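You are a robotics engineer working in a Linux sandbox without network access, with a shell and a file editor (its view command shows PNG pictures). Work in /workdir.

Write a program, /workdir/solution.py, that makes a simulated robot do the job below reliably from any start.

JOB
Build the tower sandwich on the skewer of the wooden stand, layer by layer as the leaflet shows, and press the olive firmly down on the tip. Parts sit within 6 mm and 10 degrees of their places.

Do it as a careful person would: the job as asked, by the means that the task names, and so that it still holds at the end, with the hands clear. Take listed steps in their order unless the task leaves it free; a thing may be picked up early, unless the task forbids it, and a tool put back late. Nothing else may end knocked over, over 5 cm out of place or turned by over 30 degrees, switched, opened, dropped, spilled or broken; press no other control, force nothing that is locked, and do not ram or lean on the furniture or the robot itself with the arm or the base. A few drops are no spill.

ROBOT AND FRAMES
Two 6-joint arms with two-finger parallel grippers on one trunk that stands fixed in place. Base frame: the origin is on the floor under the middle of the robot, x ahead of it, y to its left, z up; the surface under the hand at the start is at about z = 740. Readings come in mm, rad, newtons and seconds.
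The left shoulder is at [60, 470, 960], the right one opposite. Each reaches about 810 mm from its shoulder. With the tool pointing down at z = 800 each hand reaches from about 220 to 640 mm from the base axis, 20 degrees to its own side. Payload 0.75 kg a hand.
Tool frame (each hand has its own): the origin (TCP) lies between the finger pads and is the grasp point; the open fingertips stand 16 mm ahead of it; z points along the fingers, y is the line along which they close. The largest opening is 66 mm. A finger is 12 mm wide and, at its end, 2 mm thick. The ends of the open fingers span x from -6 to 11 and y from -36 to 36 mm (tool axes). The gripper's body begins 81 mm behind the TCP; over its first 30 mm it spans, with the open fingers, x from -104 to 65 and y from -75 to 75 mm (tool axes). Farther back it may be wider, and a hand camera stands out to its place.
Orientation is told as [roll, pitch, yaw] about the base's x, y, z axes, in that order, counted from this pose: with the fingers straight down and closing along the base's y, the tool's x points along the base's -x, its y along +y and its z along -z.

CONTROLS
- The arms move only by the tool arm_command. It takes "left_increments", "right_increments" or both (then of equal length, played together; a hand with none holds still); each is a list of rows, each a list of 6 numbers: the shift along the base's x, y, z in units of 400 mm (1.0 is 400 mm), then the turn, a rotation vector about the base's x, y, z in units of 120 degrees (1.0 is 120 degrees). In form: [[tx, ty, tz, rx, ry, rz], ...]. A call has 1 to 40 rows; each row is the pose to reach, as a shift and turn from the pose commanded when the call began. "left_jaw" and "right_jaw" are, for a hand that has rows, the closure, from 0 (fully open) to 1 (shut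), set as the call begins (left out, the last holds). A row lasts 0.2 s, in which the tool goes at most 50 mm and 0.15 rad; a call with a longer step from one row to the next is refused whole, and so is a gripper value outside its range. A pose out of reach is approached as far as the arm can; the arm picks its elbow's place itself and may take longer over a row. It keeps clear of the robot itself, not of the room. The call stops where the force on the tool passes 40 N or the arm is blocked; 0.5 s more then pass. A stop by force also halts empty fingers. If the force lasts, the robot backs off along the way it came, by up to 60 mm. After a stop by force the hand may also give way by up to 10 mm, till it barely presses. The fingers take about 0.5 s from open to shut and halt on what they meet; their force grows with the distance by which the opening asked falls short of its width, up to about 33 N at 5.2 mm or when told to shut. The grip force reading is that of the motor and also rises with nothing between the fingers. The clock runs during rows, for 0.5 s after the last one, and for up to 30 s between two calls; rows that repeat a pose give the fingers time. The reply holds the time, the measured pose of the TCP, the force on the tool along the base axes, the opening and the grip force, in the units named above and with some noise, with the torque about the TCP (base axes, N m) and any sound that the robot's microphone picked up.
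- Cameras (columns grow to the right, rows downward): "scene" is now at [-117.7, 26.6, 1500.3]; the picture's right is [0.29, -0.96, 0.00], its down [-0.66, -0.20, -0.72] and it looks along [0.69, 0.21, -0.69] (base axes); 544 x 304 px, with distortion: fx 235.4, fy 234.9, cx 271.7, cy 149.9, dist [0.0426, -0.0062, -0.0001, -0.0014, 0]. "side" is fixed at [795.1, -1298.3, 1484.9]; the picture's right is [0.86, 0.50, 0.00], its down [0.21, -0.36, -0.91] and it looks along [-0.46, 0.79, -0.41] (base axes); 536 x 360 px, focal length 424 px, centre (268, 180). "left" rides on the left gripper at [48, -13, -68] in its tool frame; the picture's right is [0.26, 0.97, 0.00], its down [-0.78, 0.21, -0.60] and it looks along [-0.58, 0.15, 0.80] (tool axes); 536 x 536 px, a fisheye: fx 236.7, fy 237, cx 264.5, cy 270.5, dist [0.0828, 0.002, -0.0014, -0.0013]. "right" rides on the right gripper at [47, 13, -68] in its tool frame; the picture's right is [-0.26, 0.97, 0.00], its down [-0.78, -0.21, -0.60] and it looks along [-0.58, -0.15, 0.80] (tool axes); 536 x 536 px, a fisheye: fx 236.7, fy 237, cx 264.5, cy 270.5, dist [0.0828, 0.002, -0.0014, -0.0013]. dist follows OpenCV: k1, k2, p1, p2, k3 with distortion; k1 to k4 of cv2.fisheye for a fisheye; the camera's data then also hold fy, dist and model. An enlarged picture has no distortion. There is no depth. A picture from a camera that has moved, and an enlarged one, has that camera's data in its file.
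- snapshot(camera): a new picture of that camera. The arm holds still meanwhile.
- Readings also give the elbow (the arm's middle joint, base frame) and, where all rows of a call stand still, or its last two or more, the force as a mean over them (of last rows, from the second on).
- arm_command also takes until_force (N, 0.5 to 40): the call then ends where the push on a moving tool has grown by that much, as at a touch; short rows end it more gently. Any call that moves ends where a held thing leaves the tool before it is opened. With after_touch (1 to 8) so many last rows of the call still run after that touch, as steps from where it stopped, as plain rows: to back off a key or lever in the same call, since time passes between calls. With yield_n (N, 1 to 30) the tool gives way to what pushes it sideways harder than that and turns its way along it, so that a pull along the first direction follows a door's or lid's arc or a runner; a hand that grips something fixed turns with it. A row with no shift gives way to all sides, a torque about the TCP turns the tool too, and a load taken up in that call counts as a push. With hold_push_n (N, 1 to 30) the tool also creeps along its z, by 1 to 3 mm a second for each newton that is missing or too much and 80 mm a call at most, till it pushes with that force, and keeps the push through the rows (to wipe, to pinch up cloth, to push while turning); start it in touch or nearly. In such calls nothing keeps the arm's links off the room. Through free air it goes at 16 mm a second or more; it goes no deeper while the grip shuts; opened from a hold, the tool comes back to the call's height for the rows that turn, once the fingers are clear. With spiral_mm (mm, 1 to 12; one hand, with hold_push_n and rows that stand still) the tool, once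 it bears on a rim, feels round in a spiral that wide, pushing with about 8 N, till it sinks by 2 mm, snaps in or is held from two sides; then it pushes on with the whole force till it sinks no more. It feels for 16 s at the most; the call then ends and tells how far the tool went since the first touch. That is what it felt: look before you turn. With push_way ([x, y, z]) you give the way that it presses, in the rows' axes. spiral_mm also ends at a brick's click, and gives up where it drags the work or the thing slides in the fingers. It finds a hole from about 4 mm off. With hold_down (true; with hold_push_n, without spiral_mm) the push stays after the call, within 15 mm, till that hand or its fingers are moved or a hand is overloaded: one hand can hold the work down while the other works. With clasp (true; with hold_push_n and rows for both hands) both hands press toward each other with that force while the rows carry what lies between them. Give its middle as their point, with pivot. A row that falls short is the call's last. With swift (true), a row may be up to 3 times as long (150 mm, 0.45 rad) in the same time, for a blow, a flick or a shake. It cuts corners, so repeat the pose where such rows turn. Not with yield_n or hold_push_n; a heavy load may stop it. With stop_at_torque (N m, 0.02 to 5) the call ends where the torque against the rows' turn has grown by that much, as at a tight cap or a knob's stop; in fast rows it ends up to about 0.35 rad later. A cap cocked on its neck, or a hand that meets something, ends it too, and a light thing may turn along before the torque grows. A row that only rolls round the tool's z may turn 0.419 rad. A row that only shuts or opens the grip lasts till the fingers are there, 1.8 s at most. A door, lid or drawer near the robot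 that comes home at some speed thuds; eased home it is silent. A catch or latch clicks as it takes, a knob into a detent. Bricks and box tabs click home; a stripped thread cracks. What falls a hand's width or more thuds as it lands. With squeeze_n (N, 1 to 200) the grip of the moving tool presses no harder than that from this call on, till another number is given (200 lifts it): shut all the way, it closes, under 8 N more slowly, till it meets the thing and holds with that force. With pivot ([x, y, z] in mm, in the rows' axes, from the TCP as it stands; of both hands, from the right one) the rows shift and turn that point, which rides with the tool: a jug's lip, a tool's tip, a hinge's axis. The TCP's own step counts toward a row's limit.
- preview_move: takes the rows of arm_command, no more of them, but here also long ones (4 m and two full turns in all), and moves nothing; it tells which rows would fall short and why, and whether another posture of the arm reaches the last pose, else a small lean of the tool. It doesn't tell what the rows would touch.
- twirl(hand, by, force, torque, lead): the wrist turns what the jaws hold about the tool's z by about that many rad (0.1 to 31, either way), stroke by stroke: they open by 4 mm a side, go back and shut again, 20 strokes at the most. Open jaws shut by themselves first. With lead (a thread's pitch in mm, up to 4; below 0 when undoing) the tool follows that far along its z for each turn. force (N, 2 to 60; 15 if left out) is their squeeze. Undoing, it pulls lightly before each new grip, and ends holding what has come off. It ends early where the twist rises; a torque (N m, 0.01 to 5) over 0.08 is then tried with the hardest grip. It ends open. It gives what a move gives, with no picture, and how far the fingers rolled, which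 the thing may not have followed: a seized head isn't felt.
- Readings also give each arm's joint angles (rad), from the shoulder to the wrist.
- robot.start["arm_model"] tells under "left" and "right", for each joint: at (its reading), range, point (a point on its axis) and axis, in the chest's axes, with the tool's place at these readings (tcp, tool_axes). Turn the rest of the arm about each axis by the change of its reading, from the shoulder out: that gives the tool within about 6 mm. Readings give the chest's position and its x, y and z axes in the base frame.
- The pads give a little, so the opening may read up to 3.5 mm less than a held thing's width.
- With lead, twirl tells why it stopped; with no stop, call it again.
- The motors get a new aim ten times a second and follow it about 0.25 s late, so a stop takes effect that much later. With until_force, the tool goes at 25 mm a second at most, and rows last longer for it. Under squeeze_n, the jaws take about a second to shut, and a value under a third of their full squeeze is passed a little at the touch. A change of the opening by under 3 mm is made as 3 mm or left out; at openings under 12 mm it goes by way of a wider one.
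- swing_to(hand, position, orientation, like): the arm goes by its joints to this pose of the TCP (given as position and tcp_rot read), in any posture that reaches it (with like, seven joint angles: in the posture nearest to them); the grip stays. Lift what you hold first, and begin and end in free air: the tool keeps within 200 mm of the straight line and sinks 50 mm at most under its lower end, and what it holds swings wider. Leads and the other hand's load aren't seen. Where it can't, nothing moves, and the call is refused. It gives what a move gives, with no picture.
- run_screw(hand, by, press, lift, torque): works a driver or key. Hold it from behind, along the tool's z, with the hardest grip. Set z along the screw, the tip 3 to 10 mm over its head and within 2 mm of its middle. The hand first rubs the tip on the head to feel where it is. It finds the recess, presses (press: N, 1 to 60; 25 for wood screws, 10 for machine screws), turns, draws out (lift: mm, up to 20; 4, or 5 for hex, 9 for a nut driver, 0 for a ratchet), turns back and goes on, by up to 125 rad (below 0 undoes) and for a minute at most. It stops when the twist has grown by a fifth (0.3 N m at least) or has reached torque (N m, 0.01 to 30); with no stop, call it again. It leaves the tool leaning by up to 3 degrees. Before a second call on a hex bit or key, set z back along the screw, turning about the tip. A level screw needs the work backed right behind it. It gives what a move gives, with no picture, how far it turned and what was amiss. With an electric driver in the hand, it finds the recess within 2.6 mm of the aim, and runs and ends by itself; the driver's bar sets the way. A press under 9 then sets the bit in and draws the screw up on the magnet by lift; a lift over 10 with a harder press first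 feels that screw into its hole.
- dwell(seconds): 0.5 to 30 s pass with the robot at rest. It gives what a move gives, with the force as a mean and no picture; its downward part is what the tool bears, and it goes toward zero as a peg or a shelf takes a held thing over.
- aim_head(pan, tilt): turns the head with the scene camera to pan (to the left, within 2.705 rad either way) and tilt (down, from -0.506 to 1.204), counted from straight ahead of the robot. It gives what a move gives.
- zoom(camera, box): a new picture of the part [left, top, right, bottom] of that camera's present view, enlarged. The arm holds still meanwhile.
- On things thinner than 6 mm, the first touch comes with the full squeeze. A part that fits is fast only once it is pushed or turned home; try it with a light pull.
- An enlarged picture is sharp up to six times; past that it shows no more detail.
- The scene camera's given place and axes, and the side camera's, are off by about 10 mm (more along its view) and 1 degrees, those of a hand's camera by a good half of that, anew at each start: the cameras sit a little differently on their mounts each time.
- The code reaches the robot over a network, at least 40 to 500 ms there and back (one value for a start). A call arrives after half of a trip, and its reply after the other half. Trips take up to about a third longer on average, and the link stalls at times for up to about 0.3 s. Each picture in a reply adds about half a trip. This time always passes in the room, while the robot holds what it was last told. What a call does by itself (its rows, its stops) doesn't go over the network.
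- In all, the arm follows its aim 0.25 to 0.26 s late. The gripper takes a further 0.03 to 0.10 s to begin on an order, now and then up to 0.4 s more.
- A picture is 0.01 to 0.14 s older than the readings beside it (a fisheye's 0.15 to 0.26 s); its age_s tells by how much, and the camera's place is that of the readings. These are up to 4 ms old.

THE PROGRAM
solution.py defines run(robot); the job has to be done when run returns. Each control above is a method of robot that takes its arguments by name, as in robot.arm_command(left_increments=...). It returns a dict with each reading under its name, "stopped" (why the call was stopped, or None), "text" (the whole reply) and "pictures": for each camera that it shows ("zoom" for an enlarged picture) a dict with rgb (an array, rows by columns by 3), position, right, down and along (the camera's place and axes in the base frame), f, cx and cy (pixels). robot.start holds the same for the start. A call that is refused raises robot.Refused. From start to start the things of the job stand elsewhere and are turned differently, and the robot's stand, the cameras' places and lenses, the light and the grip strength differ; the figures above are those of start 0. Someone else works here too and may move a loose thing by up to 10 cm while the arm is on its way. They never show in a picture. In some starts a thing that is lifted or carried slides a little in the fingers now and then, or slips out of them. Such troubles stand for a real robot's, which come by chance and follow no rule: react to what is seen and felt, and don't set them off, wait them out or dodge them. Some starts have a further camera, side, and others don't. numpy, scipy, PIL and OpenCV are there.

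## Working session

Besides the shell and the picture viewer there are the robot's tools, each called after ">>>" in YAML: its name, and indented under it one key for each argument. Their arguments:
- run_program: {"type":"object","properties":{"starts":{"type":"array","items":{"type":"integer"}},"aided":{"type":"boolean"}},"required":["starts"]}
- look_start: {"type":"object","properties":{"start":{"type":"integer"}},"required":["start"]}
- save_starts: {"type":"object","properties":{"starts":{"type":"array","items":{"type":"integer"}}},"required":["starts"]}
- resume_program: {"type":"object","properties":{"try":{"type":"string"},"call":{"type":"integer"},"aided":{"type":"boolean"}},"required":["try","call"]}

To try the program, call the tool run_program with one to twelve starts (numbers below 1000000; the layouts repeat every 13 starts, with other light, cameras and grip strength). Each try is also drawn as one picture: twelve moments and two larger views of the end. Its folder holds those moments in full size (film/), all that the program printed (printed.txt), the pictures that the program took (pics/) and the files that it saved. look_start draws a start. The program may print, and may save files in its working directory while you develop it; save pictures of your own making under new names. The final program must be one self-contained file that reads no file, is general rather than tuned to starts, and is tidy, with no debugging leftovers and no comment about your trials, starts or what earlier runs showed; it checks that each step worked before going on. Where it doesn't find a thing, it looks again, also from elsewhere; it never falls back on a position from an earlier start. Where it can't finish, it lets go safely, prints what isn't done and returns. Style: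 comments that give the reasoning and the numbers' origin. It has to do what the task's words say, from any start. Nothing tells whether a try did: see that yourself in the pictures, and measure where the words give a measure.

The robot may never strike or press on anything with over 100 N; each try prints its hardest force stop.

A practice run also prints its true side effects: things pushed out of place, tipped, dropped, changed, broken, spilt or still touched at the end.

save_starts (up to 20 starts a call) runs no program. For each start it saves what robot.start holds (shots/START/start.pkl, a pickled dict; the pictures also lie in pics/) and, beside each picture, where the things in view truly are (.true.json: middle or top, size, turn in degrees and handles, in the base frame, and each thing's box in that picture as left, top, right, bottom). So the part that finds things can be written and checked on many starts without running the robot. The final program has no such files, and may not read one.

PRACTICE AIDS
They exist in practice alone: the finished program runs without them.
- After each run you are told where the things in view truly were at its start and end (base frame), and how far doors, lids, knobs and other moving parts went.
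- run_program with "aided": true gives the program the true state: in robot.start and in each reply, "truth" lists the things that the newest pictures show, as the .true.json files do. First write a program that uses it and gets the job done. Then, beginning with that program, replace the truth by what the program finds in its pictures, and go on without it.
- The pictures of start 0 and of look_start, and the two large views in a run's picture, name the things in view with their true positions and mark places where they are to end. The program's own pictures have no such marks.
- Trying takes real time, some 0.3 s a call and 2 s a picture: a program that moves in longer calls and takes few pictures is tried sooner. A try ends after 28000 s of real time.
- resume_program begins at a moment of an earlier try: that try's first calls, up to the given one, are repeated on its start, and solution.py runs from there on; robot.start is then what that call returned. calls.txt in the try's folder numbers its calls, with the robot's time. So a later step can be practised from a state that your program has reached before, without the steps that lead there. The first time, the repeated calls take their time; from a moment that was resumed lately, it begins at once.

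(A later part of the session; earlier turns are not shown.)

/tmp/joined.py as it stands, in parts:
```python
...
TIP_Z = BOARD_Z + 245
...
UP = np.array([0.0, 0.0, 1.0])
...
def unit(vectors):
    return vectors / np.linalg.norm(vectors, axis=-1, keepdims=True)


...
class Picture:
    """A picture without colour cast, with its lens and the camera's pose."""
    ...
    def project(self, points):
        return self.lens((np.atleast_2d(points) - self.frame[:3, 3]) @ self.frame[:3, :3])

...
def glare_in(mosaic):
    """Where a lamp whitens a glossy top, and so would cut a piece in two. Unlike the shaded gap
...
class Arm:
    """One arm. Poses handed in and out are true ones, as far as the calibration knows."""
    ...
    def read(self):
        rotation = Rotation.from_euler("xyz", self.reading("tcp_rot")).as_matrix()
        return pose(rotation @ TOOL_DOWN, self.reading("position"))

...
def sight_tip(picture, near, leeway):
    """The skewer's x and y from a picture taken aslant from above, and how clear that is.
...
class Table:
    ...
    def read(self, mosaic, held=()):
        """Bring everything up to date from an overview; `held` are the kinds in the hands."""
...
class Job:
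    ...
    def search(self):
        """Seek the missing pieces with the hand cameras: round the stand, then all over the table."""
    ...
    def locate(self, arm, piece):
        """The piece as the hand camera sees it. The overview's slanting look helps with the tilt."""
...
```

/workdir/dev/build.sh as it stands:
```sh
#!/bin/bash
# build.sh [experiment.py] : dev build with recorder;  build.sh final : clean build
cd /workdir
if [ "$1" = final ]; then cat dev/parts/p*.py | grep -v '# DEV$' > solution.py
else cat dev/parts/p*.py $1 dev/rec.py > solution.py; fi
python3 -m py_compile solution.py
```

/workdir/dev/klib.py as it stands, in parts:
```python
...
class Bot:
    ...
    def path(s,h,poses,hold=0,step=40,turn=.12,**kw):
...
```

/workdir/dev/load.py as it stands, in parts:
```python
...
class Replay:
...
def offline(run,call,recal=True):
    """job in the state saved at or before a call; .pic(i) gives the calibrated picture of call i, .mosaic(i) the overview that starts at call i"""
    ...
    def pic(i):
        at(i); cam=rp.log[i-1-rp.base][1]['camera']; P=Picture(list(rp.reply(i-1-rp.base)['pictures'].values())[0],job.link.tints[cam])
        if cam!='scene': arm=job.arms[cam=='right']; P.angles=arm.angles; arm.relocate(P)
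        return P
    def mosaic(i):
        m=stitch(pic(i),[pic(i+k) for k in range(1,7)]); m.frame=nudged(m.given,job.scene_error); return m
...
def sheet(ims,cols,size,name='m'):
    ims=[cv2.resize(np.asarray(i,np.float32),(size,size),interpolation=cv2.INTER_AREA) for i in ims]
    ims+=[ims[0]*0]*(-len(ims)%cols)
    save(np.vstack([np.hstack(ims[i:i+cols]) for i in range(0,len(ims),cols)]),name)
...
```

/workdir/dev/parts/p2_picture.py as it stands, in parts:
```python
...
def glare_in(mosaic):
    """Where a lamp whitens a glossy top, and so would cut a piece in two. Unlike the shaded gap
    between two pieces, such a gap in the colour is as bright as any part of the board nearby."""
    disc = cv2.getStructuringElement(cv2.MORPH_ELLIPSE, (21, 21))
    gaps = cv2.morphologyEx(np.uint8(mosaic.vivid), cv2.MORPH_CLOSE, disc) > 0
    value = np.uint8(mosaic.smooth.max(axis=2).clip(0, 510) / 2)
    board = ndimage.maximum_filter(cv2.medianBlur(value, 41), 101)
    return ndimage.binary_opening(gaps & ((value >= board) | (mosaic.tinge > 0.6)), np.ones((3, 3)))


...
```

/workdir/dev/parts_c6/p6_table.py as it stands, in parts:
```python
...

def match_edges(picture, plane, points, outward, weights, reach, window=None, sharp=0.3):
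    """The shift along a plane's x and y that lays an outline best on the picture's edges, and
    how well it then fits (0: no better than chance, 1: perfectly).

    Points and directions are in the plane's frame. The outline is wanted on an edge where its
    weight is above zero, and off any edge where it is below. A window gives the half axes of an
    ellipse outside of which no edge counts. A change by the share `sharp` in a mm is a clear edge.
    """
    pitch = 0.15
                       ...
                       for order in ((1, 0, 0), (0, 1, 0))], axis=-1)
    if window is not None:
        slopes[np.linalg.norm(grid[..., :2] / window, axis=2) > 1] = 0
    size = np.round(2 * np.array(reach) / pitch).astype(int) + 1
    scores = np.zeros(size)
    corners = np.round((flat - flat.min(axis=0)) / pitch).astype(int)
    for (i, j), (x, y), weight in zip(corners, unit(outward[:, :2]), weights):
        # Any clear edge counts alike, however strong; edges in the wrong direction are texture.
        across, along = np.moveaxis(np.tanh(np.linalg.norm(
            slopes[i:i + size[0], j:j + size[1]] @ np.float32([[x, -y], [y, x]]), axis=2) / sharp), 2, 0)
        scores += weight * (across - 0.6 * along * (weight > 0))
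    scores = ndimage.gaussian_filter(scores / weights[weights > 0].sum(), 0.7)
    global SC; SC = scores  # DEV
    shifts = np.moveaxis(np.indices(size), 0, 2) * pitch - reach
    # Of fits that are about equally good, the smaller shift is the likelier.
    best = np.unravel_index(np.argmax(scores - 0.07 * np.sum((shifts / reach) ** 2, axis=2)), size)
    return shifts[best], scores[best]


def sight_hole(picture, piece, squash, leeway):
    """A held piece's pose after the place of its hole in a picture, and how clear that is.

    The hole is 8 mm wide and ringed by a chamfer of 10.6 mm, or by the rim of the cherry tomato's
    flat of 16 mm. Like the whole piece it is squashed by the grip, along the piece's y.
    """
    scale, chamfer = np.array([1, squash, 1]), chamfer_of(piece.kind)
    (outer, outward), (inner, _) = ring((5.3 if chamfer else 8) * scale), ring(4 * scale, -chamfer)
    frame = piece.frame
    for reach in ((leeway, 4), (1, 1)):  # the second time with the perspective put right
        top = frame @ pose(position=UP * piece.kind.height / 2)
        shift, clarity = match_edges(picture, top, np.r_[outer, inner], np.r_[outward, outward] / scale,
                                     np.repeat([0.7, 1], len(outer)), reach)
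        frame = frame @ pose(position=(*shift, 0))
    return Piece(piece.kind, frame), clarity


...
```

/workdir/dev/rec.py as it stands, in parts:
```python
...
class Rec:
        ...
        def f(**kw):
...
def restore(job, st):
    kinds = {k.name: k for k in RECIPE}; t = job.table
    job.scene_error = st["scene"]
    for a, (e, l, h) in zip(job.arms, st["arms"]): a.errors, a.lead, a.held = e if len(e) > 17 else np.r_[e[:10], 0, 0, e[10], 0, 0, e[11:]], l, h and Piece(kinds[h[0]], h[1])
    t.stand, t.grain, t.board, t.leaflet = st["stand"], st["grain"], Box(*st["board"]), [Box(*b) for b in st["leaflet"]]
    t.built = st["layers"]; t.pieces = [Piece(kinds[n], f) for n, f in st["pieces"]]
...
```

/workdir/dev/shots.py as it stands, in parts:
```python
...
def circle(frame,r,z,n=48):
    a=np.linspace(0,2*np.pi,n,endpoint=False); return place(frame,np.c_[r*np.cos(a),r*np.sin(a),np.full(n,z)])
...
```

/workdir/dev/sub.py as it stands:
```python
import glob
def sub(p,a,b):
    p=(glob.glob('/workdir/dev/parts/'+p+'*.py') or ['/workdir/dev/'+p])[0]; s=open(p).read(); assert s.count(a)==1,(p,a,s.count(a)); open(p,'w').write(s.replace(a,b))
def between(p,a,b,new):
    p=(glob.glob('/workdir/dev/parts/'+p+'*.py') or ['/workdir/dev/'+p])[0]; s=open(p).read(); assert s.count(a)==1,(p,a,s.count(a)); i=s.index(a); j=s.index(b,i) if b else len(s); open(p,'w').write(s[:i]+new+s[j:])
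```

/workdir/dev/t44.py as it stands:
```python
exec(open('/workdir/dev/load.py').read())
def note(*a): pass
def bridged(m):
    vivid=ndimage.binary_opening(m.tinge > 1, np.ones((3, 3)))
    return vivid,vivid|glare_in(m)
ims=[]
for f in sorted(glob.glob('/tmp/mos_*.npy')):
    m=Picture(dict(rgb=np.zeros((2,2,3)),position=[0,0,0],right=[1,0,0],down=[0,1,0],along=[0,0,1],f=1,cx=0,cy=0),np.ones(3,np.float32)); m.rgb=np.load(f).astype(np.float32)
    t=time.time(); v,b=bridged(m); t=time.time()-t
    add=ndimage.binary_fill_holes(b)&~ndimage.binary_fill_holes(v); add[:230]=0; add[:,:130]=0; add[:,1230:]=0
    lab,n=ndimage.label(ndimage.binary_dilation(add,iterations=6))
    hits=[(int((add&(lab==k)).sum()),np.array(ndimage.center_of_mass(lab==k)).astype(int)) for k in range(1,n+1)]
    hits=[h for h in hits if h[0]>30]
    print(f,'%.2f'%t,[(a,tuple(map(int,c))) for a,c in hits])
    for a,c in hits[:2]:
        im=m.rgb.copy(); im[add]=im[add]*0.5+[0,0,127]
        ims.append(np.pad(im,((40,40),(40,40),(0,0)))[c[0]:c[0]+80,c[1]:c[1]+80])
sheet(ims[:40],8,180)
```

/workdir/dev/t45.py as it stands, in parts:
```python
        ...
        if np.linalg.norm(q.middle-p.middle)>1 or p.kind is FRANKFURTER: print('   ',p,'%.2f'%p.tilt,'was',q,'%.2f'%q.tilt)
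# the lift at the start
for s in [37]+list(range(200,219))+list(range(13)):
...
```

```bash
cd /workdir && cat > /tmp/e.py <<'E'
exec(open('/workdir/dev/sub.py').read())
sub('p2','''    return ndimage.binary_opening(gaps & ((value >= board) | (mosaic.tinge > 0.6)), np.ones((3, 3)))''',
'''    pale = ndimage.binary_opening((value >= board) | (mosaic.tinge > 0.6), np.ones((3, 3)))
    seeds = ndimage.binary_opening(gaps & pale & ~mosaic.vivid, np.ones((3, 3)))
    return ndimage.binary_dilation(seeds, iterations=12, mask=pale)''')
E
python3 /tmp/e.py; sed -i 's/^# the lift at the start/sys.exit()/' dev/t45.py; python3 dev/t44.py | cut -c10- | grep "("; python3 dev/t45.py
```

```text
019_start18.npy 0.17 [(133, (556, 893))]
020_start2.npy 0.17 [(198, (525, 618))]
020_start4.npy 0.16 [(293, (560, 592))]
022_start15.npy 0.13 [(234, (529, 614))]
022_start17.npy 0.13 [(313, (550, 598))]
023_start27.npy 0.13 [(95, (540, 940))]
023_start28.npy 0.13 [(289, (558, 631))]
023_start30.npy 0.13 [(297, (547, 601))]
020_start4 19 [ 0.01 -0.  ]
    frankfurter at (324, 168, 760) 0.00 was small toast at (297, 99, 758) 0.00
021_start9 19 [ 0.01 -0.01]
    frankfurter at (352, 530, 760) 0.00 was frankfurter at (352, 530, 760) 0.00
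022_start15 19 [0. 0.]
    frankfurter at (330, 143, 760) 0.00 was frankfurter at (340, 146, 764) 1.57
022_start17 19 [ 0.   -0.01]
    frankfurter at (324, 168, 760) 0.00 was small toast at (297, 99, 758) 0.00
023_start27 19 [-0.02  0.05]
    frankfurter at (307, 301, 760) 0.00 was frankfurter at (306, 301, 760) 0.00
023_start28 19 [ 0. -0.]
    frankfurter at (329, 142, 760) 0.00 was frankfurter at (329, 141, 764) 1.57
023_start30 19 [-0.  0.]
    frankfurter at (325, 167, 760) 0.00 was frankfurter at (339, 169, 764) 1.57
```

View /workdir/dev/out/m.png

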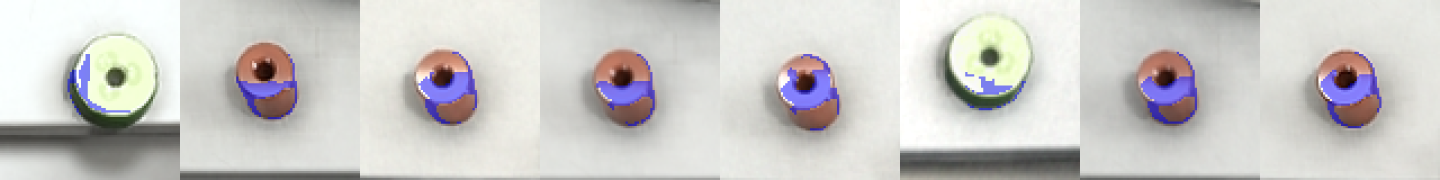

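```bash
cd /workdir && dev/build.sh
```

```text
(no output)
```

>>> run_program:
  starts: [37,30,206,41,44,49,52]

```text
start 37: the program ran to its end; ended at 1385 s after 765 calls; force stops 0; side effects: none; picture: runs/025_start37/film.png
truly, at the start (base frame, mm): wooden skewer stand middle [404.0, 54.0, 874.0], turned 2.0 degrees; large toast square middle [560.0, 340.0, 758.0], turned -90.0 degrees; chicken patty middle [567.0, 202.0, 758.0], turned 5.0 degrees; cheddar square middle [292.0, -96.0, 753.0], turned -99.0 degrees; tomato round middle [599.0, -317.0, 756.0], turned 106.0 degrees; large toast square middle [582.0, 459.0, 758.0], turned 52.0 degrees; omelette square middle [465.0, 245.0, 757.0], turned -91.0 degrees; sausage round middle [488.0, -230.0, 757.0], turned 149.0 degrees; tomato round middle [408.0, -297.0, 756.0], turned 92.0 degrees; medium toast square middle [381.0, 317.0, 758.0], turned 42.0 degrees; cheddar square middle [666.0, -209.0, 744.0], turned -169.0 degrees; sausage round middle [558.0, -195.0, 757.0], turned -81.0 degrees; cucumber round middle [339.0, -240.0, 756.0], turned 53.0 degrees; medium toast square middle [353.0, 509.0, 758.0], turned 5.0 degrees; cucumber round middle [375.0, -160.0, 756.0], turned -86.0 degrees; small toast square middle [313.0, 189.0, 758.0], turned -62.0 degrees
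truly, at the end (base frame, mm): wooden skewer stand middle [404.0, 54.0, 874.0], turned 2.0 degrees; large toast square middle [405.0, 52.0, 821.0], turned 2.0 degrees; chicken patty middle [404.0, 54.0, 791.0], turned -7.0 degrees; cheddar square middle [404.0, 53.0, 802.0], turned -178.0 degrees; tomato round middle [406.0, 55.0, 853.0], turned 147.0 degrees; large toast square middle [404.0, 54.0, 778.0], turned 92.0 degrees; omelette square middle [403.0, 54.0, 833.0], turned 2.0 degrees; sausage round middle [403.0, 54.0, 843.0], turned 66.0 degrees; tomato round middle [404.0, 53.0, 811.0], turned -33.0 degrees; medium toast square middle [405.0, 54.0, 904.0], turned 2.0 degrees; cheddar square middle [404.0, 53.0, 874.0], turned -89.0 degrees; sausage round middle [405.0, 54.0, 883.0], turned -35.0 degrees; cucumber round middle [404.0, 53.0, 893.0], turned -83.0 degrees; medium toast square middle [404.0, 55.0, 863.0], turned 91.0 degrees; cucumber round middle [405.0, 53.0, 914.0], turned -68.0 degrees; small toast square middle [404.0, 55.0, 953.0], turned 92.0 degrees
All layers are on the skewer, and the olive has snapped home.
real 1526 s {'arm_command': 1119, 'aim_head': 1, 'dwell': 1, 'snapshot': 90, 'zoom': 209} cpu 94 MB 397

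start 30: the program ran to its end; ended at 1570 s after 772 calls; force stops 0; side effects: none; picture: runs/025_start30/film.png
truly, at the start (base frame, mm): wooden skewer stand middle [438.0, 41.0, 874.0], turned -91.0 degrees; large toast square middle [677.0, 368.0, 746.0], turned -16.0 degrees; chicken patty middle [568.0, 125.0, 758.0], turned -171.0 degrees; cheddar square middle [291.0, -118.0, 756.0], turned -23.0 degrees; tomato round middle [608.0, -321.0, 754.0], turned 58.0 degrees; large toast square middle [546.0, 339.0, 758.0], turned -113.0 degrees; omelette square middle [468.0, 204.0, 757.0], turned 125.0 degrees; sausage round middle [474.0, -231.0, 757.0], turned -141.0 degrees; tomato round middle [543.0, -211.0, 756.0], turned -92.0 degrees; medium toast square middle [358.0, 284.0, 758.0], turned 104.0 degrees; cheddar square middle [508.0, -113.0, 756.0], turned 87.0 degrees; sausage round middle [430.0, -363.0, 757.0], turned 164.0 degrees; cucumber round middle [357.0, -358.0, 756.0], turned -108.0 degrees; medium toast square middle [345.0, 414.0, 758.0], turned -12.0 degrees; cucumber round middle [383.0, -280.0, 756.0], turned -64.0 degrees; small toast square middle [297.0, 94.0, 758.0], turned -158.0 degrees
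truly, at the end (base frame, mm): wooden skewer stand middle [438.0, 41.0, 874.0], turned -91.0 degrees; large toast square middle [438.0, 40.0, 821.0], turned 0.0 degrees; chicken patty middle [437.0, 42.0, 791.0], turned -103.0 degrees; cheddar square middle [436.0, 42.0, 802.0], turned -91.0 degrees; tomato round middle [436.0, 41.0, 811.0], turned 79.0 degrees; large toast square middle [437.0, 40.0, 778.0], turned 177.0 degrees; omelette square middle [435.0, 41.0, 833.0], turned 90.0 degrees; sausage round middle [436.0, 41.0, 843.0], turned -115.0 degrees; tomato round middle [437.0, 40.0, 853.0], turned -37.0 degrees; medium toast square middle [437.0, 40.0, 863.0], turned -91.0 degrees; cheddar square middle [437.0, 41.0, 874.0], turned 178.0 degrees; sausage round middle [437.0, 40.0, 883.0], turned 45.0 degrees; cucumber round middle [438.0, 40.0, 914.0], turned 110.0 degrees; medium toast square middle [438.0, 40.0, 904.0], turned -92.0 degrees; cucumber round middle [439.0, 41.0, 893.0], turned -103.0 degrees; small toast square middle [438.0, 40.0, 953.0], turned -3.0 degrees
All layers are on the skewer, and the olive has snapped home.
real 1622 s {'arm_command': 1179, 'aim_head': 1, 'dwell': 1, 'snapshot': 96, 'zoom': 245} cpu 93 MB 409

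start 206: the program ran to its end; ended at 1293 s after 750 calls; force stops 0; side effects: none; picture: runs/025_start206/film.png
truly, at the start (base frame, mm): wooden skewer stand middle [404.0, 54.0, 874.0], turned 2.0 degrees; large toast square middle [560.0, 340.0, 758.0], turned -90.0 degrees; chicken patty middle [567.0, 202.0, 758.0], turned 5.0 degrees; cheddar square middle [292.0, -96.0, 753.0], turned -99.0 degrees; tomato round middle [599.0, -317.0, 756.0], turned 106.0 degrees; large toast square middle [582.0, 459.0, 758.0], turned 52.0 degrees; omelette square middle [465.0, 245.0, 757.0], turned -91.0 degrees; sausage round middle [488.0, -230.0, 757.0], turned 149.0 degrees; tomato round middle [408.0, -297.0, 756.0], turned 92.0 degrees; medium toast square middle [381.0, 317.0, 758.0], turned 42.0 degrees; cheddar square middle [666.0, -209.0, 744.0], turned -169.0 degrees; sausage round middle [558.0, -195.0, 757.0], turned -81.0 degrees; cucumber round middle [339.0, -240.0, 756.0], turned 53.0 degrees; medium toast square middle [353.0, 509.0, 758.0], turned 5.0 degrees; cucumber round middle [375.0, -160.0, 756.0], turned -86.0 degrees; small toast square middle [313.0, 189.0, 758.0], turned -62.0 degrees
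truly, at the end (base frame, mm): wooden skewer stand middle [404.0, 54.0, 874.0], turned 2.0 degrees; large toast square middle [403.0, 54.0, 821.0], turned -87.0 degrees; chicken patty middle [403.0, 54.0, 791.0], turned -126.0 degrees; cheddar square middle [405.0, 55.0, 802.0], turned -178.0 degrees; tomato round middle [405.0, 54.0, 853.0], turned 149.0 degrees; large toast square middle [403.0, 53.0, 778.0], turned 92.0 degrees; omelette square middle [402.0, 54.0, 833.0], turned -86.0 degrees; sausage round middle [402.0, 53.0, 843.0], turned -139.0 degrees; tomato round middle [405.0, 55.0, 811.0], turned -31.0 degrees; medium toast square middle [403.0, 54.0, 904.0], turned 1.0 degrees; cheddar square middle [404.0, 55.0, 874.0], turned -89.0 degrees; sausage round middle [403.0, 54.0, 883.0], turned -34.0 degrees; cucumber round middle [404.0, 55.0, 893.0], turned -87.0 degrees; medium toast square middle [404.0, 55.0, 863.0], turned 91.0 degrees; cucumber round middle [403.0, 55.0, 914.0], turned -62.0 degrees; small toast square middle [404.0, 53.0, 953.0], turned 91.0 degrees
All layers are on the skewer, and the olive has snapped home.
real 1443 s {'arm_command': 1062, 'aim_head': 1, 'dwell': 1, 'snapshot': 87, 'zoom': 187} cpu 93 MB 397

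start 41: the program ran to its end; ended at 1231 s after 766 calls; force stops 0; side effects: none; picture: runs/025_start41/film.png
truly, at the start (base frame, mm): wooden skewer stand middle [450.0, 90.0, 874.0], turned -90.0 degrees; large toast square middle [705.0, 395.0, 746.0], turned 20.0 degrees; chicken patty middle [573.0, 150.0, 758.0], turned -103.0 degrees; cheddar square middle [294.0, -53.0, 754.0], turned 129.0 degrees; tomato round middle [535.0, -241.0, 756.0], turned 157.0 degrees; large toast square middle [610.0, 513.0, 758.0], turned 53.0 degrees; omelette square middle [449.0, 230.0, 757.0], turned -114.0 degrees; sausage round middle [611.0, -315.0, 757.0], turned 6.0 degrees; tomato round middle [560.0, -160.0, 756.0], turned -91.0 degrees; medium toast square middle [305.0, 372.0, 758.0], turned -100.0 degrees; cheddar square middle [710.0, -192.0, 744.0], turned 87.0 degrees; sausage round middle [364.0, -219.0, 757.0], turned -100.0 degrees; cucumber round middle [419.0, -307.0, 756.0], turned -5.0 degrees; medium toast square middle [475.0, 419.0, 758.0], turned -43.0 degrees; cucumber round middle [375.0, -160.0, 756.0], turned -86.0 degrees; small toast square middle [314.0, 16.0, 758.0], turned -128.0 degrees
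truly, at the end (base frame, mm): wooden skewer stand middle [450.0, 90.0, 874.0], turned -90.0 degrees; large toast square middle [450.0, 89.0, 821.0], turned 90.0 degrees; chicken patty middle [450.0, 90.0, 791.0], turned -29.0 degrees; cheddar square middle [450.0, 90.0, 802.0], turned -91.0 degrees; tomato round middle [451.0, 90.0, 811.0], turned 140.0 degrees; large toast square middle [451.0, 89.0, 778.0], turned 89.0 degrees; omelette square middle [449.0, 89.0, 833.0], turned -89.0 degrees; sausage round middle [451.0, 88.0, 883.0], turned 30.0 degrees; tomato round middle [450.0, 88.0, 853.0], turned -8.0 degrees; medium toast square middle [450.0, 90.0, 904.0], turned -2.0 degrees; cheddar square middle [451.0, 89.0, 874.0], turned 89.0 degrees; sausage round middle [449.0, 89.0, 843.0], turned -149.0 degrees; cucumber round middle [450.0, 88.0, 893.0], turned 21.0 degrees; medium toast square middle [450.0, 89.0, 863.0], turned -90.0 degrees; cucumber round middle [450.0, 88.0, 914.0], turned 5.0 degrees; small toast square middle [450.0, 88.0, 953.0], turned 89.0 degrees
All layers are on the skewer, and the olive has snapped home.
real 1353 s {'arm_command': 993, 'aim_head': 1, 'dwell': 0, 'snapshot': 82, 'zoom': 173} cpu 95 MB 401

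start 44: the program ran to its end; ended at 1336 s after 821 calls; force stops 0; side effects: none; picture: runs/025_start44/film.png
truly, at the start (base frame, mm): wooden skewer stand middle [434.0, 127.0, 874.0], turned 76.0 degrees; large toast square middle [699.0, 515.0, 746.0], turned -79.0 degrees; chicken patty middle [703.0, 405.0, 746.0], turned -83.0 degrees; cheddar square middle [420.0, -51.0, 756.0], turned 157.0 degrees; tomato round middle [601.0, -111.0, 756.0], turned -89.0 degrees; large toast square middle [484.0, 569.0, 758.0], turned -150.0 degrees; omelette square middle [479.0, 292.0, 757.0], turned 7.0 degrees; sausage round middle [457.0, -254.0, 757.0], turned -147.0 degrees; tomato round middle [497.0, -120.0, 756.0], turned 133.0 degrees; medium toast square middle [388.0, 390.0, 758.0], turned -142.0 degrees; cheddar square middle [698.0, -204.0, 744.0], turned 18.0 degrees; sausage round middle [389.0, -258.0, 757.0], turned 11.0 degrees; cucumber round middle [318.0, -230.0, 756.0], turned 106.0 degrees; medium toast square middle [428.0, 470.0, 758.0], turned -106.0 degrees; cucumber round middle [315.0, -138.0, 756.0], turned 156.0 degrees; small toast square middle [314.0, 410.0, 758.0], turned -53.0 degrees
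truly, at the end (base frame, mm): wooden skewer stand middle [434.0, 127.0, 874.0], turned 76.0 degrees; large toast square middle [434.0, 127.0, 821.0], turned 167.0 degrees; chicken patty middle [435.0, 127.0, 791.0], turned -152.0 degrees; cheddar square middle [433.0, 127.0, 802.0], turned 77.0 degrees; tomato round middle [433.0, 126.0, 853.0], turned 141.0 degrees; large toast square middle [433.0, 127.0, 778.0], turned 166.0 degrees; omelette square middle [434.0, 126.0, 833.0], turned -104.0 degrees; sausage round middle [434.0, 126.0, 883.0], turned 138.0 degrees; tomato round middle [433.0, 126.0, 811.0], turned 74.0 degrees; medium toast square middle [433.0, 127.0, 904.0], turned -105.0 degrees; cheddar square middle [434.0, 127.0, 874.0], turned -103.0 degrees; sausage round middle [434.0, 126.0, 843.0], turned 113.0 degrees; cucumber round middle [432.0, 126.0, 914.0], turned 27.0 degrees; medium toast square middle [434.0, 127.0, 863.0], turned -104.0 degrees; cucumber round middle [434.0, 128.0, 893.0], turned 147.0 degrees; small toast square middle [433.0, 128.0, 925.0], turned 77.0 degrees
All layers are on the skewer, and the olive has snapped home.
real 1528 s {'arm_command': 1136, 'aim_head': 1, 'dwell': 1, 'snapshot': 83, 'zoom': 179} cpu 115 MB 398

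start 49: the program ran to its end; ended at 1440 s after 860 calls; force stops 0; side effects: none; picture: runs/025_start49/film.png
truly, at the start (base frame, mm): wooden skewer stand middle [450.0, 190.0, 874.0], turned -90.0 degrees; large toast square middle [581.0, 437.0, 758.0], turned -18.0 degrees; chicken patty middle [544.0, 316.0, 758.0], turned 111.0 degrees; cheddar square middle [440.0, -224.0, 756.0], turned -8.0 degrees; tomato round middle [630.0, -88.0, 753.0], turned -75.0 degrees; large toast square middle [536.0, 575.0, 758.0], turned 160.0 degrees; omelette square middle [423.0, 328.0, 757.0], turned 85.0 degrees; sausage round middle [635.0, -171.0, 752.0], turned -97.0 degrees; tomato round middle [537.0, -111.0, 756.0], turned -111.0 degrees; medium toast square middle [301.0, 583.0, 758.0], turned -31.0 degrees; cheddar square middle [586.0, 16.0, 756.0], turned -169.0 degrees; sausage round middle [465.0, -60.0, 757.0], turned -86.0 degrees; cucumber round middle [321.0, -201.0, 756.0], turned 136.0 degrees; medium toast square middle [448.0, 574.0, 758.0], turned -10.0 degrees; cucumber round middle [438.0, -116.0, 756.0], turned -3.0 degrees; small toast square middle [294.0, 499.0, 756.0], turned -48.0 degrees
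truly, at the end (base frame, mm): wooden skewer stand middle [450.0, 190.0, 874.0], turned -90.0 degrees; large toast square middle [450.0, 190.0, 821.0], turned -179.0 degrees; chicken patty middle [450.0, 191.0, 791.0], turned 162.0 degrees; cheddar square middle [449.0, 191.0, 802.0], turned -2.0 degrees; tomato round middle [449.0, 190.0, 853.0], turned -107.0 degrees; large toast square middle [451.0, 190.0, 778.0], turned -180.0 degrees; omelette square middle [449.0, 191.0, 833.0], turned 180.0 degrees; sausage round middle [451.0, 192.0, 883.0], turned -109.0 degrees; tomato round middle [451.0, 192.0, 811.0], turned -113.0 degrees; medium toast square middle [449.0, 191.0, 863.0], turned 0.0 degrees; cheddar square middle [449.0, 190.0, 874.0], turned 90.0 degrees; sausage round middle [449.0, 192.0, 843.0], turned -56.0 degrees; cucumber round middle [450.0, 192.0, 914.0], turned -147.0 degrees; medium toast square middle [450.0, 190.0, 904.0], turned 90.0 degrees; cucumber round middle [450.0, 191.0, 893.0], turned 43.0 degrees; small toast square middle [450.0, 190.0, 953.0], turned 0.0 degrees
Layer 8: the tomato can't be gripped as planned.
All layers are on the skewer, and the olive has snapped home.
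real 1532 s {'arm_command': 1109, 'aim_head': 1, 'dwell': 1, 'snapshot': 90, 'zoom': 201} cpu 119 MB 408

start 52: the program ran to its end; ended at 1580 s after 911 calls; force stops 0; side effects: none; picture: runs/025_start52/film.png
truly, at the start (base frame, mm): wooden skewer stand middle [515.0, 106.0, 874.0], turned 87.0 degrees; large toast square middle [628.0, 313.0, 758.0], turned -92.0 degrees; chicken patty middle [645.0, 197.0, 758.0], turned 87.0 degrees; cheddar square middle [351.0, -79.0, 756.0], turned 150.0 degrees; tomato round middle [644.0, -289.0, 756.0], turned -111.0 degrees; large toast square middle [674.0, 440.0, 757.0], turned -151.0 degrees; omelette square middle [502.0, 242.0, 757.0], turned 10.0 degrees; sausage round middle [457.0, -296.0, 757.0], turned 160.0 degrees; tomato round middle [683.0, -191.0, 752.0], turned 71.0 degrees; medium toast square middle [367.0, 288.0, 758.0], turned 124.0 degrees; cheddar square middle [629.0, -116.0, 756.0], turned -83.0 degrees; sausage round middle [514.0, -190.0, 757.0], turned -2.0 degrees; cucumber round middle [392.0, -231.0, 756.0], turned 80.0 degrees; medium toast square middle [522.0, 479.0, 758.0], turned -121.0 degrees; cucumber round middle [390.0, -165.0, 756.0], turned 51.0 degrees; small toast square middle [364.0, 208.0, 758.0], turned 119.0 degrees
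truly, at the end (base frame, mm): wooden skewer stand middle [515.0, 106.0, 874.0], turned 87.0 degrees; large toast square middle [515.0, 107.0, 821.0], turned -3.0 degrees; chicken patty middle [514.0, 106.0, 791.0], turned 138.0 degrees; cheddar square middle [516.0, 106.0, 802.0], turned -94.0 degrees; tomato round middle [516.0, 107.0, 811.0], turned -100.0 degrees; large toast square middle [514.0, 106.0, 778.0], turned 87.0 degrees; omelette square middle [516.0, 107.0, 833.0], turned 86.0 degrees; sausage round middle [515.0, 106.0, 843.0], turned 47.0 degrees; tomato round middle [515.0, 106.0, 853.0], turned 80.0 degrees; medium toast square middle [515.0, 106.0, 863.0], turned -94.0 degrees; cheddar square middle [516.0, 105.0, 874.0], turned -94.0 degrees; sausage round middle [515.0, 107.0, 883.0], turned 8.0 degrees; cucumber round middle [515.0, 106.0, 914.0], turned -59.0 degrees; medium toast square middle [515.0, 108.0, 904.0], turned 87.0 degrees; cucumber round middle [515.0, 107.0, 893.0], turned 106.0 degrees; small toast square middle [515.0, 106.0, 953.0], turned 177.0 degrees
All layers are on the skewer, and the olive has snapped home.
real 1569 s {'arm_command': 1155, 'aim_head': 1, 'dwell': 1, 'snapshot': 89, 'zoom': 208} cpu 109 MB 425
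```

```bash
cd /workdir && cat > dev/stats.py <<'E'
import sys,re,glob,numpy as np
np.set_printoptions(precision=2,suppress=True,linewidth=200)
F=r'-?\d+\.?\d*(?:e-?\d+)?'
for run in sorted(sum((glob.glob('/workdir/runs/'+a+'*') for a in sys.argv[1:]),[])):
    rows={}
    L=open(run+'/log.txt').read().split('\n')
    for l in L:
        m=re.match(r' *(\d+) +(locate|both|held|tip|through|down|at grip|grown\?|agreeing|press)(.*)',l)
        if m: rows.setdefault(m[2],[]).append([int(m[1])]+[float(x) for x in re.findall(F,m[3])])
    def worst(k,f,lo=False):
        v=[(f(r),r[0]) for r in rows.get(k,[])]; 
        if not v: return '-'
        v.sort(reverse=not lo); return '%.2f@%d'%v[0]
    n=np.linalg.norm
    g=[r for r in rows['grown?'] if r[1]>0.6]
    print(run.split('/')[-1],'agree',[int(x) for r in rows['agreeing'] for x in r[1:]],'loc off',worst('locate',lambda r:n(r[1:4])),'misfit',worst('both',lambda r:r[7]),
      'grip',worst('at grip',lambda r:n(r[1:4])),'held',worst('held',lambda r:r[3],1),'slid',worst('held',lambda r:n(r[1:3])),'tip',worst('tip',lambda r:r[3],1),worst('tip',lambda r:n(r[1:3])),
      'thru',worst('through',lambda r:n(r[1:3])),'down',worst('down',lambda r:n(r[1:3])),worst('down',lambda r:abs(r[3])),'grown %.2f %.1f'%(min(r[1] for r in g),max(r[2] for r in g)),'press',len(rows.get('press',[])),'%.0f'%rows['press'][-1][-1] if 'press' in rows else '','relays',sum('RELAY' in l for l in L))
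    for l in L:
        if re.search('Trouble|Error|stopped|short|thud|merged',l): print('      ',l[:150])
E
python3 dev/stats.py 025
```

```text
025_start206 agree [76, 65, 171, 141] loc off 2.62@702 misfit 0.72@487 grip 1.66@431 held 0.54@556 slid 1.95@215 tip 0.29@151 2.81@151 thru 1.79@499 down 1.36@163 1.97@564 grown 0.84 1.2 press 8 14 relays 0
025_start30 agree [67, 39, 148, 93] loc off 2.90@719 misfit 0.70@565 grip 1.95@343 held 0.55@283 slid 3.20@277 tip 0.52@695 1.39@451 thru 2.42@642 down 1.64@325 1.92@257 grown 0.88 0.8 press 9 15 relays 0
025_start37 agree [72, 68, 160, 146] loc off 2.25@715 misfit 0.76@215 grip 1.95@442 held 0.47@160 slid 2.30@286 tip 0.43@691 1.27@448 thru 2.38@602 down 1.62@422 2.37@701 grown 0.90 1.0 press 9 15 relays 0
025_start41 agree [59, 53, 148, 128] loc off 2.09@720 misfit 1.08@480 grip 1.81@453 held 0.57@278 slid 2.32@278 tip 0.38@377 0.99@665 thru 2.29@410 down 1.48@386 2.42@466 grown 0.78 2.9 press 9 14 relays 1
025_start44 agree [66, 56, 142, 127] loc off 2.94@680 misfit 1.08@557 grip 1.87@391 held 0.53@154 slid 5.26@299 tip 0.50@750 1.19@363 thru 1.69@600 down 1.38@433 1.56@634 grown 0.90 0.7 press 9 15 relays 3
025_start49 agree [66, 57, 144, 128] loc off 4.03@718 misfit 1.23@718 grip 3.69@814 held 0.54@667 slid 7.40@513 tip 0.51@786 1.17@516 thru 1.85@669 down 1.73@200 1.82@402 grown 0.91 0.5 press 9 16 relays 5
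        417 <run_path>.Trouble: the tomato can't be gripped as planned < advance:2015 take:1833
025_start52 agree [57, 38, 132, 102] loc off 2.47@142 misfit 0.86@707 grip 2.40@522 held 0.56@808 slid 2.64@659 tip 0.48@834 0.97@170 thru 1.97@463 down 1.62@363 1.84@671 grown 0.91 0.5 press 13 19 relays 7
```

```bash
cd /workdir && sed -n '/^ 137/,/^ 175/p' runs/025_start206/log.txt | head -24 | cut -c1-150; grep " tip " runs/025_start206/log.txt; cat dev/t39.py
```

```text
 151   tip [-1.75 -2.2 ] 0.29 heading -178 cost 0.2
 186   tip [0.05 0.95] 0.60 heading 56 cost 0.0
 217   tip [ 0.95 -0.4 ] 0.53 heading -88 cost 0.2
 251   tip [ 0.05 -0.25] 0.44 heading -156 cost 0.1
 281   tip [-0.55  0.5 ] 0.62 heading 92 cost 0.2
 310   tip [-0.4  0.5] 0.52 heading 92 cost 0.5
 340   tip [-0.25 -0.55] 0.46 heading -160 cost 0.0
 371   tip [-0.25 -0.55] 0.40 heading -160 cost 0.0
 403   tip [-0.4  -0.85] 0.39 heading -178 cost 0.2
 437   tip [ 0.5  -0.55] 0.54 heading -88 cost 2.1
 465   tip [ 0.05 -0.4 ] 0.45 heading -156 cost 0.2
 495   tip [-0.1  -0.25] 0.48 heading -160 cost 0.0
 524   tip [ 0.05 -0.7 ] 0.31 heading -178 cost 0.2
 554   tip [-1.75 -0.55] 0.37 heading -152 cost 0.0
 586   tip [-0.7  -0.55] 0.42 heading -178 cost 0.2
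 616   tip [-0.4  -0.85] 0.43 heading -180 cost 0.0
 645   tip [ 0.05 -0.7 ] 0.35 heading -178 cost 0.2
 680   tip [ 0.2 -0.4] 0.47 heading -152 cost 0.0
 712   tip [-0.1 -0.4] 0.54 heading -152 cost 0.0
exec(open('/workdir/dev/load.py').read())
tips=pickle.load(open('/tmp/tips.pkl','rb'))
_m=match_edges
for lee,sharp in ((4,0.3),(4,0.15),(7,0.15),(4,0.6)):
  rows=[]; match_edges=partial(_m,sharp=sharp); print(lee,sharp)
  for run,c,data,tint,frame,stand in tips:
    P=Picture(dict(data,rgb=cv2.imdecode(data['rgb'],1)),tint); P.frame=frame
    s,cl=sight_tip(P,stand,lee)
    across=unit(np.cross(np.r_[stand,0]-frame[:3,3],UP))[:2]
    ab=[sight_tip(P,stand+k*across,lee) for k in (-14,14)]
    rows.append((np.linalg.norm(s-stand),cl,ab[0][1],ab[1][1]))
    if rows[-1][0]>1.8 or cl<0.35 or c==433: print(run,c,s-stand,'%.2f'%cl)
  R=np.array(rows); print(np.percentile(R,[0,5,50,95,100],axis=0).T)
```

```bash
cd /workdir && cat > dev/t46.py <<'E'
exec(open('/workdir/dev/load.py').read())
ims=[]
for run,c in [('025_start206',151),('025_start206',524),('025_start206',554),('025_start206',645),('025_start206',186),('025_start41',377)]:
    job=offline(run,c); P=job.pic(c); s,cl=sight_tip(P,job.table.stand,4.5)
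    im=P.rgb.copy(); a=P.project(np.r_[job.table.stand,TIP_Z])[0]; b=P.project(np.r_[s,TIP_Z])[0]
    cv2.circle(im,tuple(a.astype(int)),2,(0,0,255),-1); cv2.circle(im,tuple(b.astype(int)),2,(255,0,0),-1)
    print(run,c,s-job.table.stand,cl,P.size); ims.append(im)
sheet(ims,3,500)
E
python3 dev/t46.py
```

```text
025_start206 151 [-1.75 -2.2 ] 0.2936401052665583 [536 536]
025_start206 524 [ 0.05 -0.7 ] 0.31054589504807284 [536 536]
025_start206 554 [-1.75 -0.55] 0.3711669687153032 [536 536]
025_start206 645 [ 0.05 -0.7 ] 0.3510641541067705 [536 536]
025_start206 186 [-0.1  0.8] 0.6125188148696751 [536 536]
025_start41 377 [0.2  0.05] 0.37795305373057597 [536 536]
```

View /workdir/dev/out/m.png

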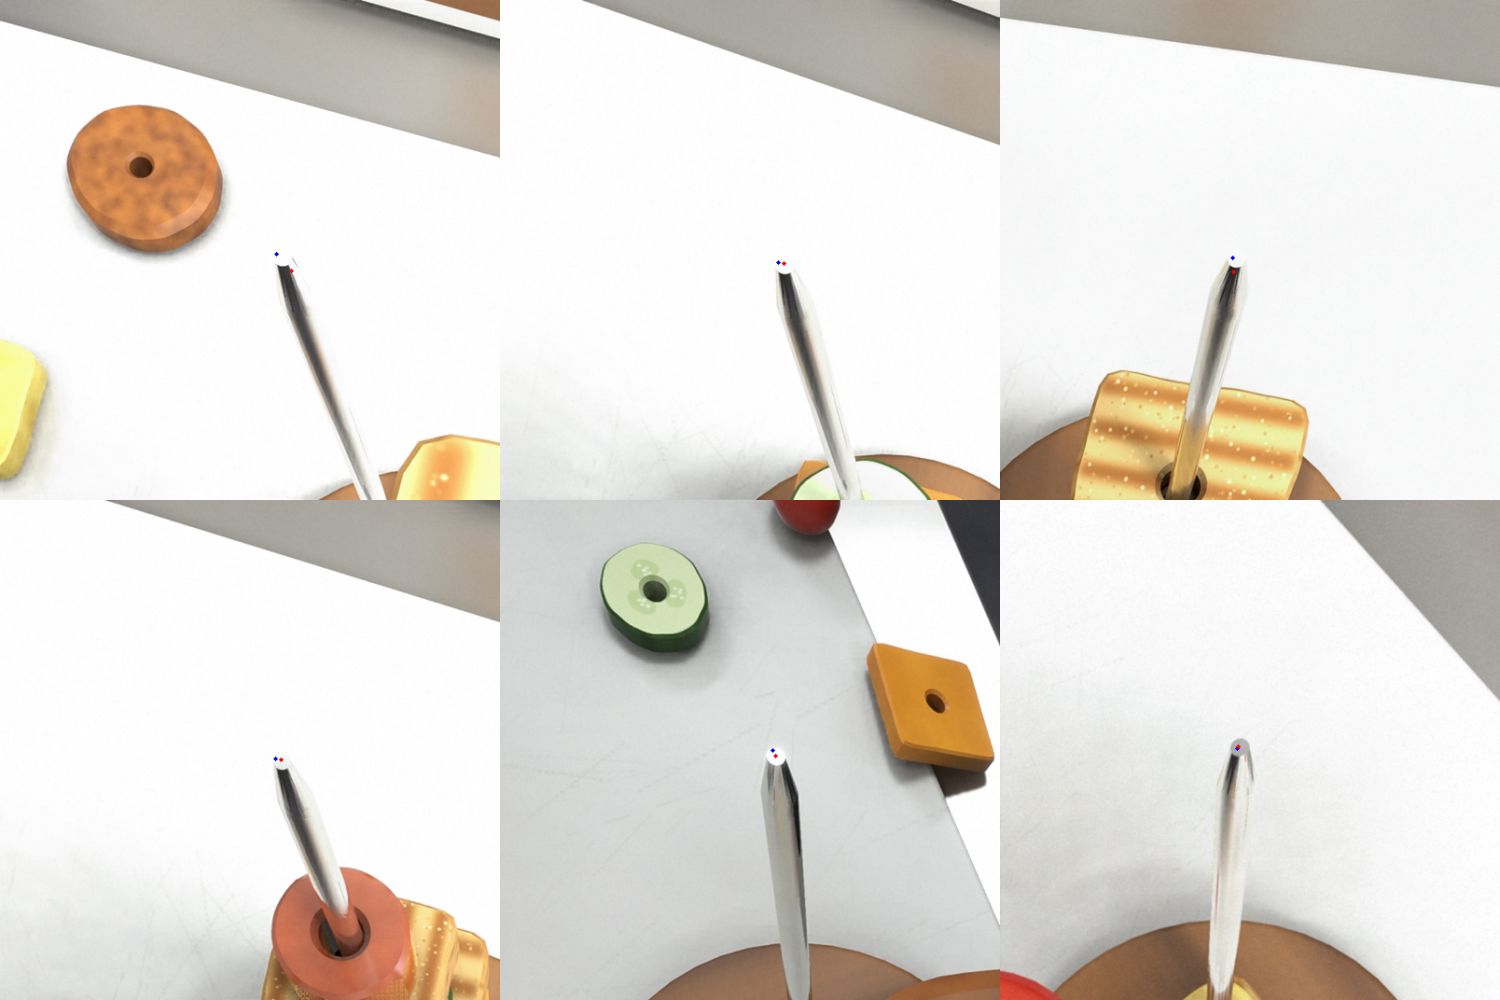

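```bash
cd /workdir && cat > dev/t47.py <<'E'
exec(open('/workdir/dev/load.py').read())
import re
tips=[]
for run in sorted(os.listdir('/workdir/runs')):
    if run<'019' or run[:3] in('023','024') or not os.path.exists(f'/workdir/runs/{run}/log.txt'): continue
    calls=[int(l[:4]) for l in open(f'/workdir/runs/{run}/log.txt') if re.match(r' *\d+ +tip ',l)]
    if not calls: continue
    job=offline(run,0); st=pickle.load(open(f'/workdir/runs/{run}/state.pkl','rb'))['states']
    for c in calls:
        s=[s for s in st if s['call']<=c][-1]; later=[s for s in st if s['call']>c]
        restore(job,s); stand=(later[0] if later else s)['stand']
        P=job.pic(c); data=list(job.rp.log[c-1][2]['pictures'].values())[0]
        tips.append((run,c,data,job.link.tints[job.rp.log[c-1][1]['camera']],P.frame,stand))
pickle.dump(tips,open('/tmp/tips.pkl','wb')); print(len(tips))
E
python3 dev/t47.py
cat > dev/t39.py <<'E'
exec(open('/workdir/dev/load.py').read())
tips=pickle.load(open('/tmp/tips.pkl','rb'))
src=open('/workdir/dev/parts/p6_table.py').read(); src=src[src.index('def match_edges'):src.index('def sight_hole')]
old=src[src.index("        across, along = np.moveaxis"):src.index("        scores += weight")]
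for faint,share in eval(sys.argv[1]):
  exec(src.replace(old,f"""        g=np.linalg.norm(slopes[i:i + size[0], j:j + size[1]] @ np.float32([[x, -y], [y, x]]), axis=2)
        across, along = np.moveaxis({1-share}*np.tanh(g/sharp)+{share}*np.tanh(g/{faint}), 2, 0)
"""))
  rows=[]; print(faint,share)
  for n,(run,c,data,tint,frame,stand) in enumerate(tips):
    P=Picture(dict(data,rgb=cv2.imdecode(data['rgb'],1)),tint); P.frame=frame
    s,cl=sight_tip(P,stand,4.5)
    across=unit(np.cross(np.r_[stand,0]-frame[:3,3],UP))[:2]
    ab=sight_tip(P,stand+(-1)**n*14*across,4.5)[1]
    rows.append((np.linalg.norm(s-stand),cl,ab))
    if rows[-1][0]>1.9 or cl<0.33: print('  ',run,c,s-stand,'%.2f'%cl)
  R=np.array(rows); print(np.percentile(R,[0,1,5,50,95,99,100],axis=0).T)
E
(python3 dev/t39.py "[(0.1,0),(0.1,0.5)]" > /tmp/o1 & python3 dev/t39.py "[(0.05,0.4),(0.15,0.7)]" > /tmp/o2; wait; cat /tmp/o1 /tmp/o2)
```

```text
444
0.1 0
   020_start4 219 [ 1.4  -1.45] 0.60
   020_start4 715 [-1.9  -0.55] 0.37
   021_start6 433 [ 1.1 -1.6] 0.40
   025_start206 151 [-1.75 -2.2 ] 0.29
   025_start206 524 [ 0.05 -0.7 ] 0.31
[[ 0.07  0.09  0.22  0.6   1.19  1.82  2.81]
 [ 0.29  0.36  0.43  0.6   0.7   0.72  0.73]
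 [-0.02 -0.01 -0.    0.    0.13  0.26  0.35]]
0.1 0.5
   019_start18 718 [-0.25 -0.4 ] 0.27
   019_start18 752 [-0.25 -0.4 ] 0.27
   019_start18 786 [-0.25 -0.55] 0.29
   019_start18 850 [-0.4  -0.55] 0.32
   020_start4 219 [ 1.4  -1.45] 0.48
   020_start4 715 [-1.9  -0.55] 0.34
   020_start8 433 [-0.25  1.25] 0.29
   020_start8 674 [0.05 1.1 ] 0.31
   021_start12 719 [-0.25 -0.4 ] 0.30
   021_start7 698 [ 0.2 -0.4] 0.33
   025_start206 151 [-0.1 -0.7] 0.27
   025_start37 726 [ 0.2 -0.1] 0.33
[[ 0.07  0.07  0.21  0.59  1.18  1.67  2.02]
 [ 0.27  0.29  0.38  0.58  0.62  0.63  0.65]
 [-0.03 -0.    0.    0.02  0.1   0.22  0.3 ]]
0.05 0.4
   019_start18 718 [-0.25 -0.4 ] 0.26
   019_start18 752 [-0.25 -0.4 ] 0.26
   019_start18 786 [-0.25 -0.55] 0.28
   019_start18 821 [-0.4  -0.55] 0.32
   019_start18 850 [-0.4  -0.55] 0.33
   020_start4 219 [ 1.4  -1.45] 0.45
   020_start4 715 [-1.9  -0.55] 0.30
   020_start8 433 [-0.25  1.25] 0.29
   020_start8 674 [0.05 1.1 ] 0.31
   021_start12 719 [-0.25 -0.4 ] 0.30
   021_start6 710 [-0.25 -0.55] 0.32
   021_start7 698 [ 0.2 -0.4] 0.31
   025_start206 151 [-1.75 -1.9 ] 0.29
   025_start37 726 [ 0.2 -0.1] 0.31
[[ 0.07  0.07  0.21  0.59  1.18  1.66  2.58]
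 [ 0.26  0.29  0.36  0.53  0.59  0.6   0.61]
 [-0.02  0.    0.01  0.03  0.09  0.19  0.28]]
0.15 0.7
   019_start18 718 [-0.25 -0.4 ] 0.28
   019_start18 752 [-0.25 -0.4 ] 0.27
   019_start18 786 [-0.25 -0.55] 0.29
   019_start18 850 [-0.25 -0.55] 0.31
   020_start4 219 [ 1.55 -1.3 ] 0.49
   020_start4 715 [-1.9  -0.85] 0.37
   020_start8 433 [-0.4  1.1] 0.28
   020_start8 674 [0.05 1.1 ] 0.30
   021_start12 719 [-0.25 -0.55] 0.28
   021_start7 698 [ 0.2 -0.4] 0.32
   022_start24 608 [-1.75 -1.6 ] 0.55
   025_start206 151 [ 0.05 -0.7 ] 0.29
   025_start37 726 [ 0.2 -0.4] 0.32
[[ 0.07  0.07  0.22  0.59  1.21  1.71  2.37]
 [ 0.27  0.29  0.38  0.61  0.66  0.68  0.68]
 [-0.03 -0.    0.    0.02  0.12  0.23  0.3 ]]
```

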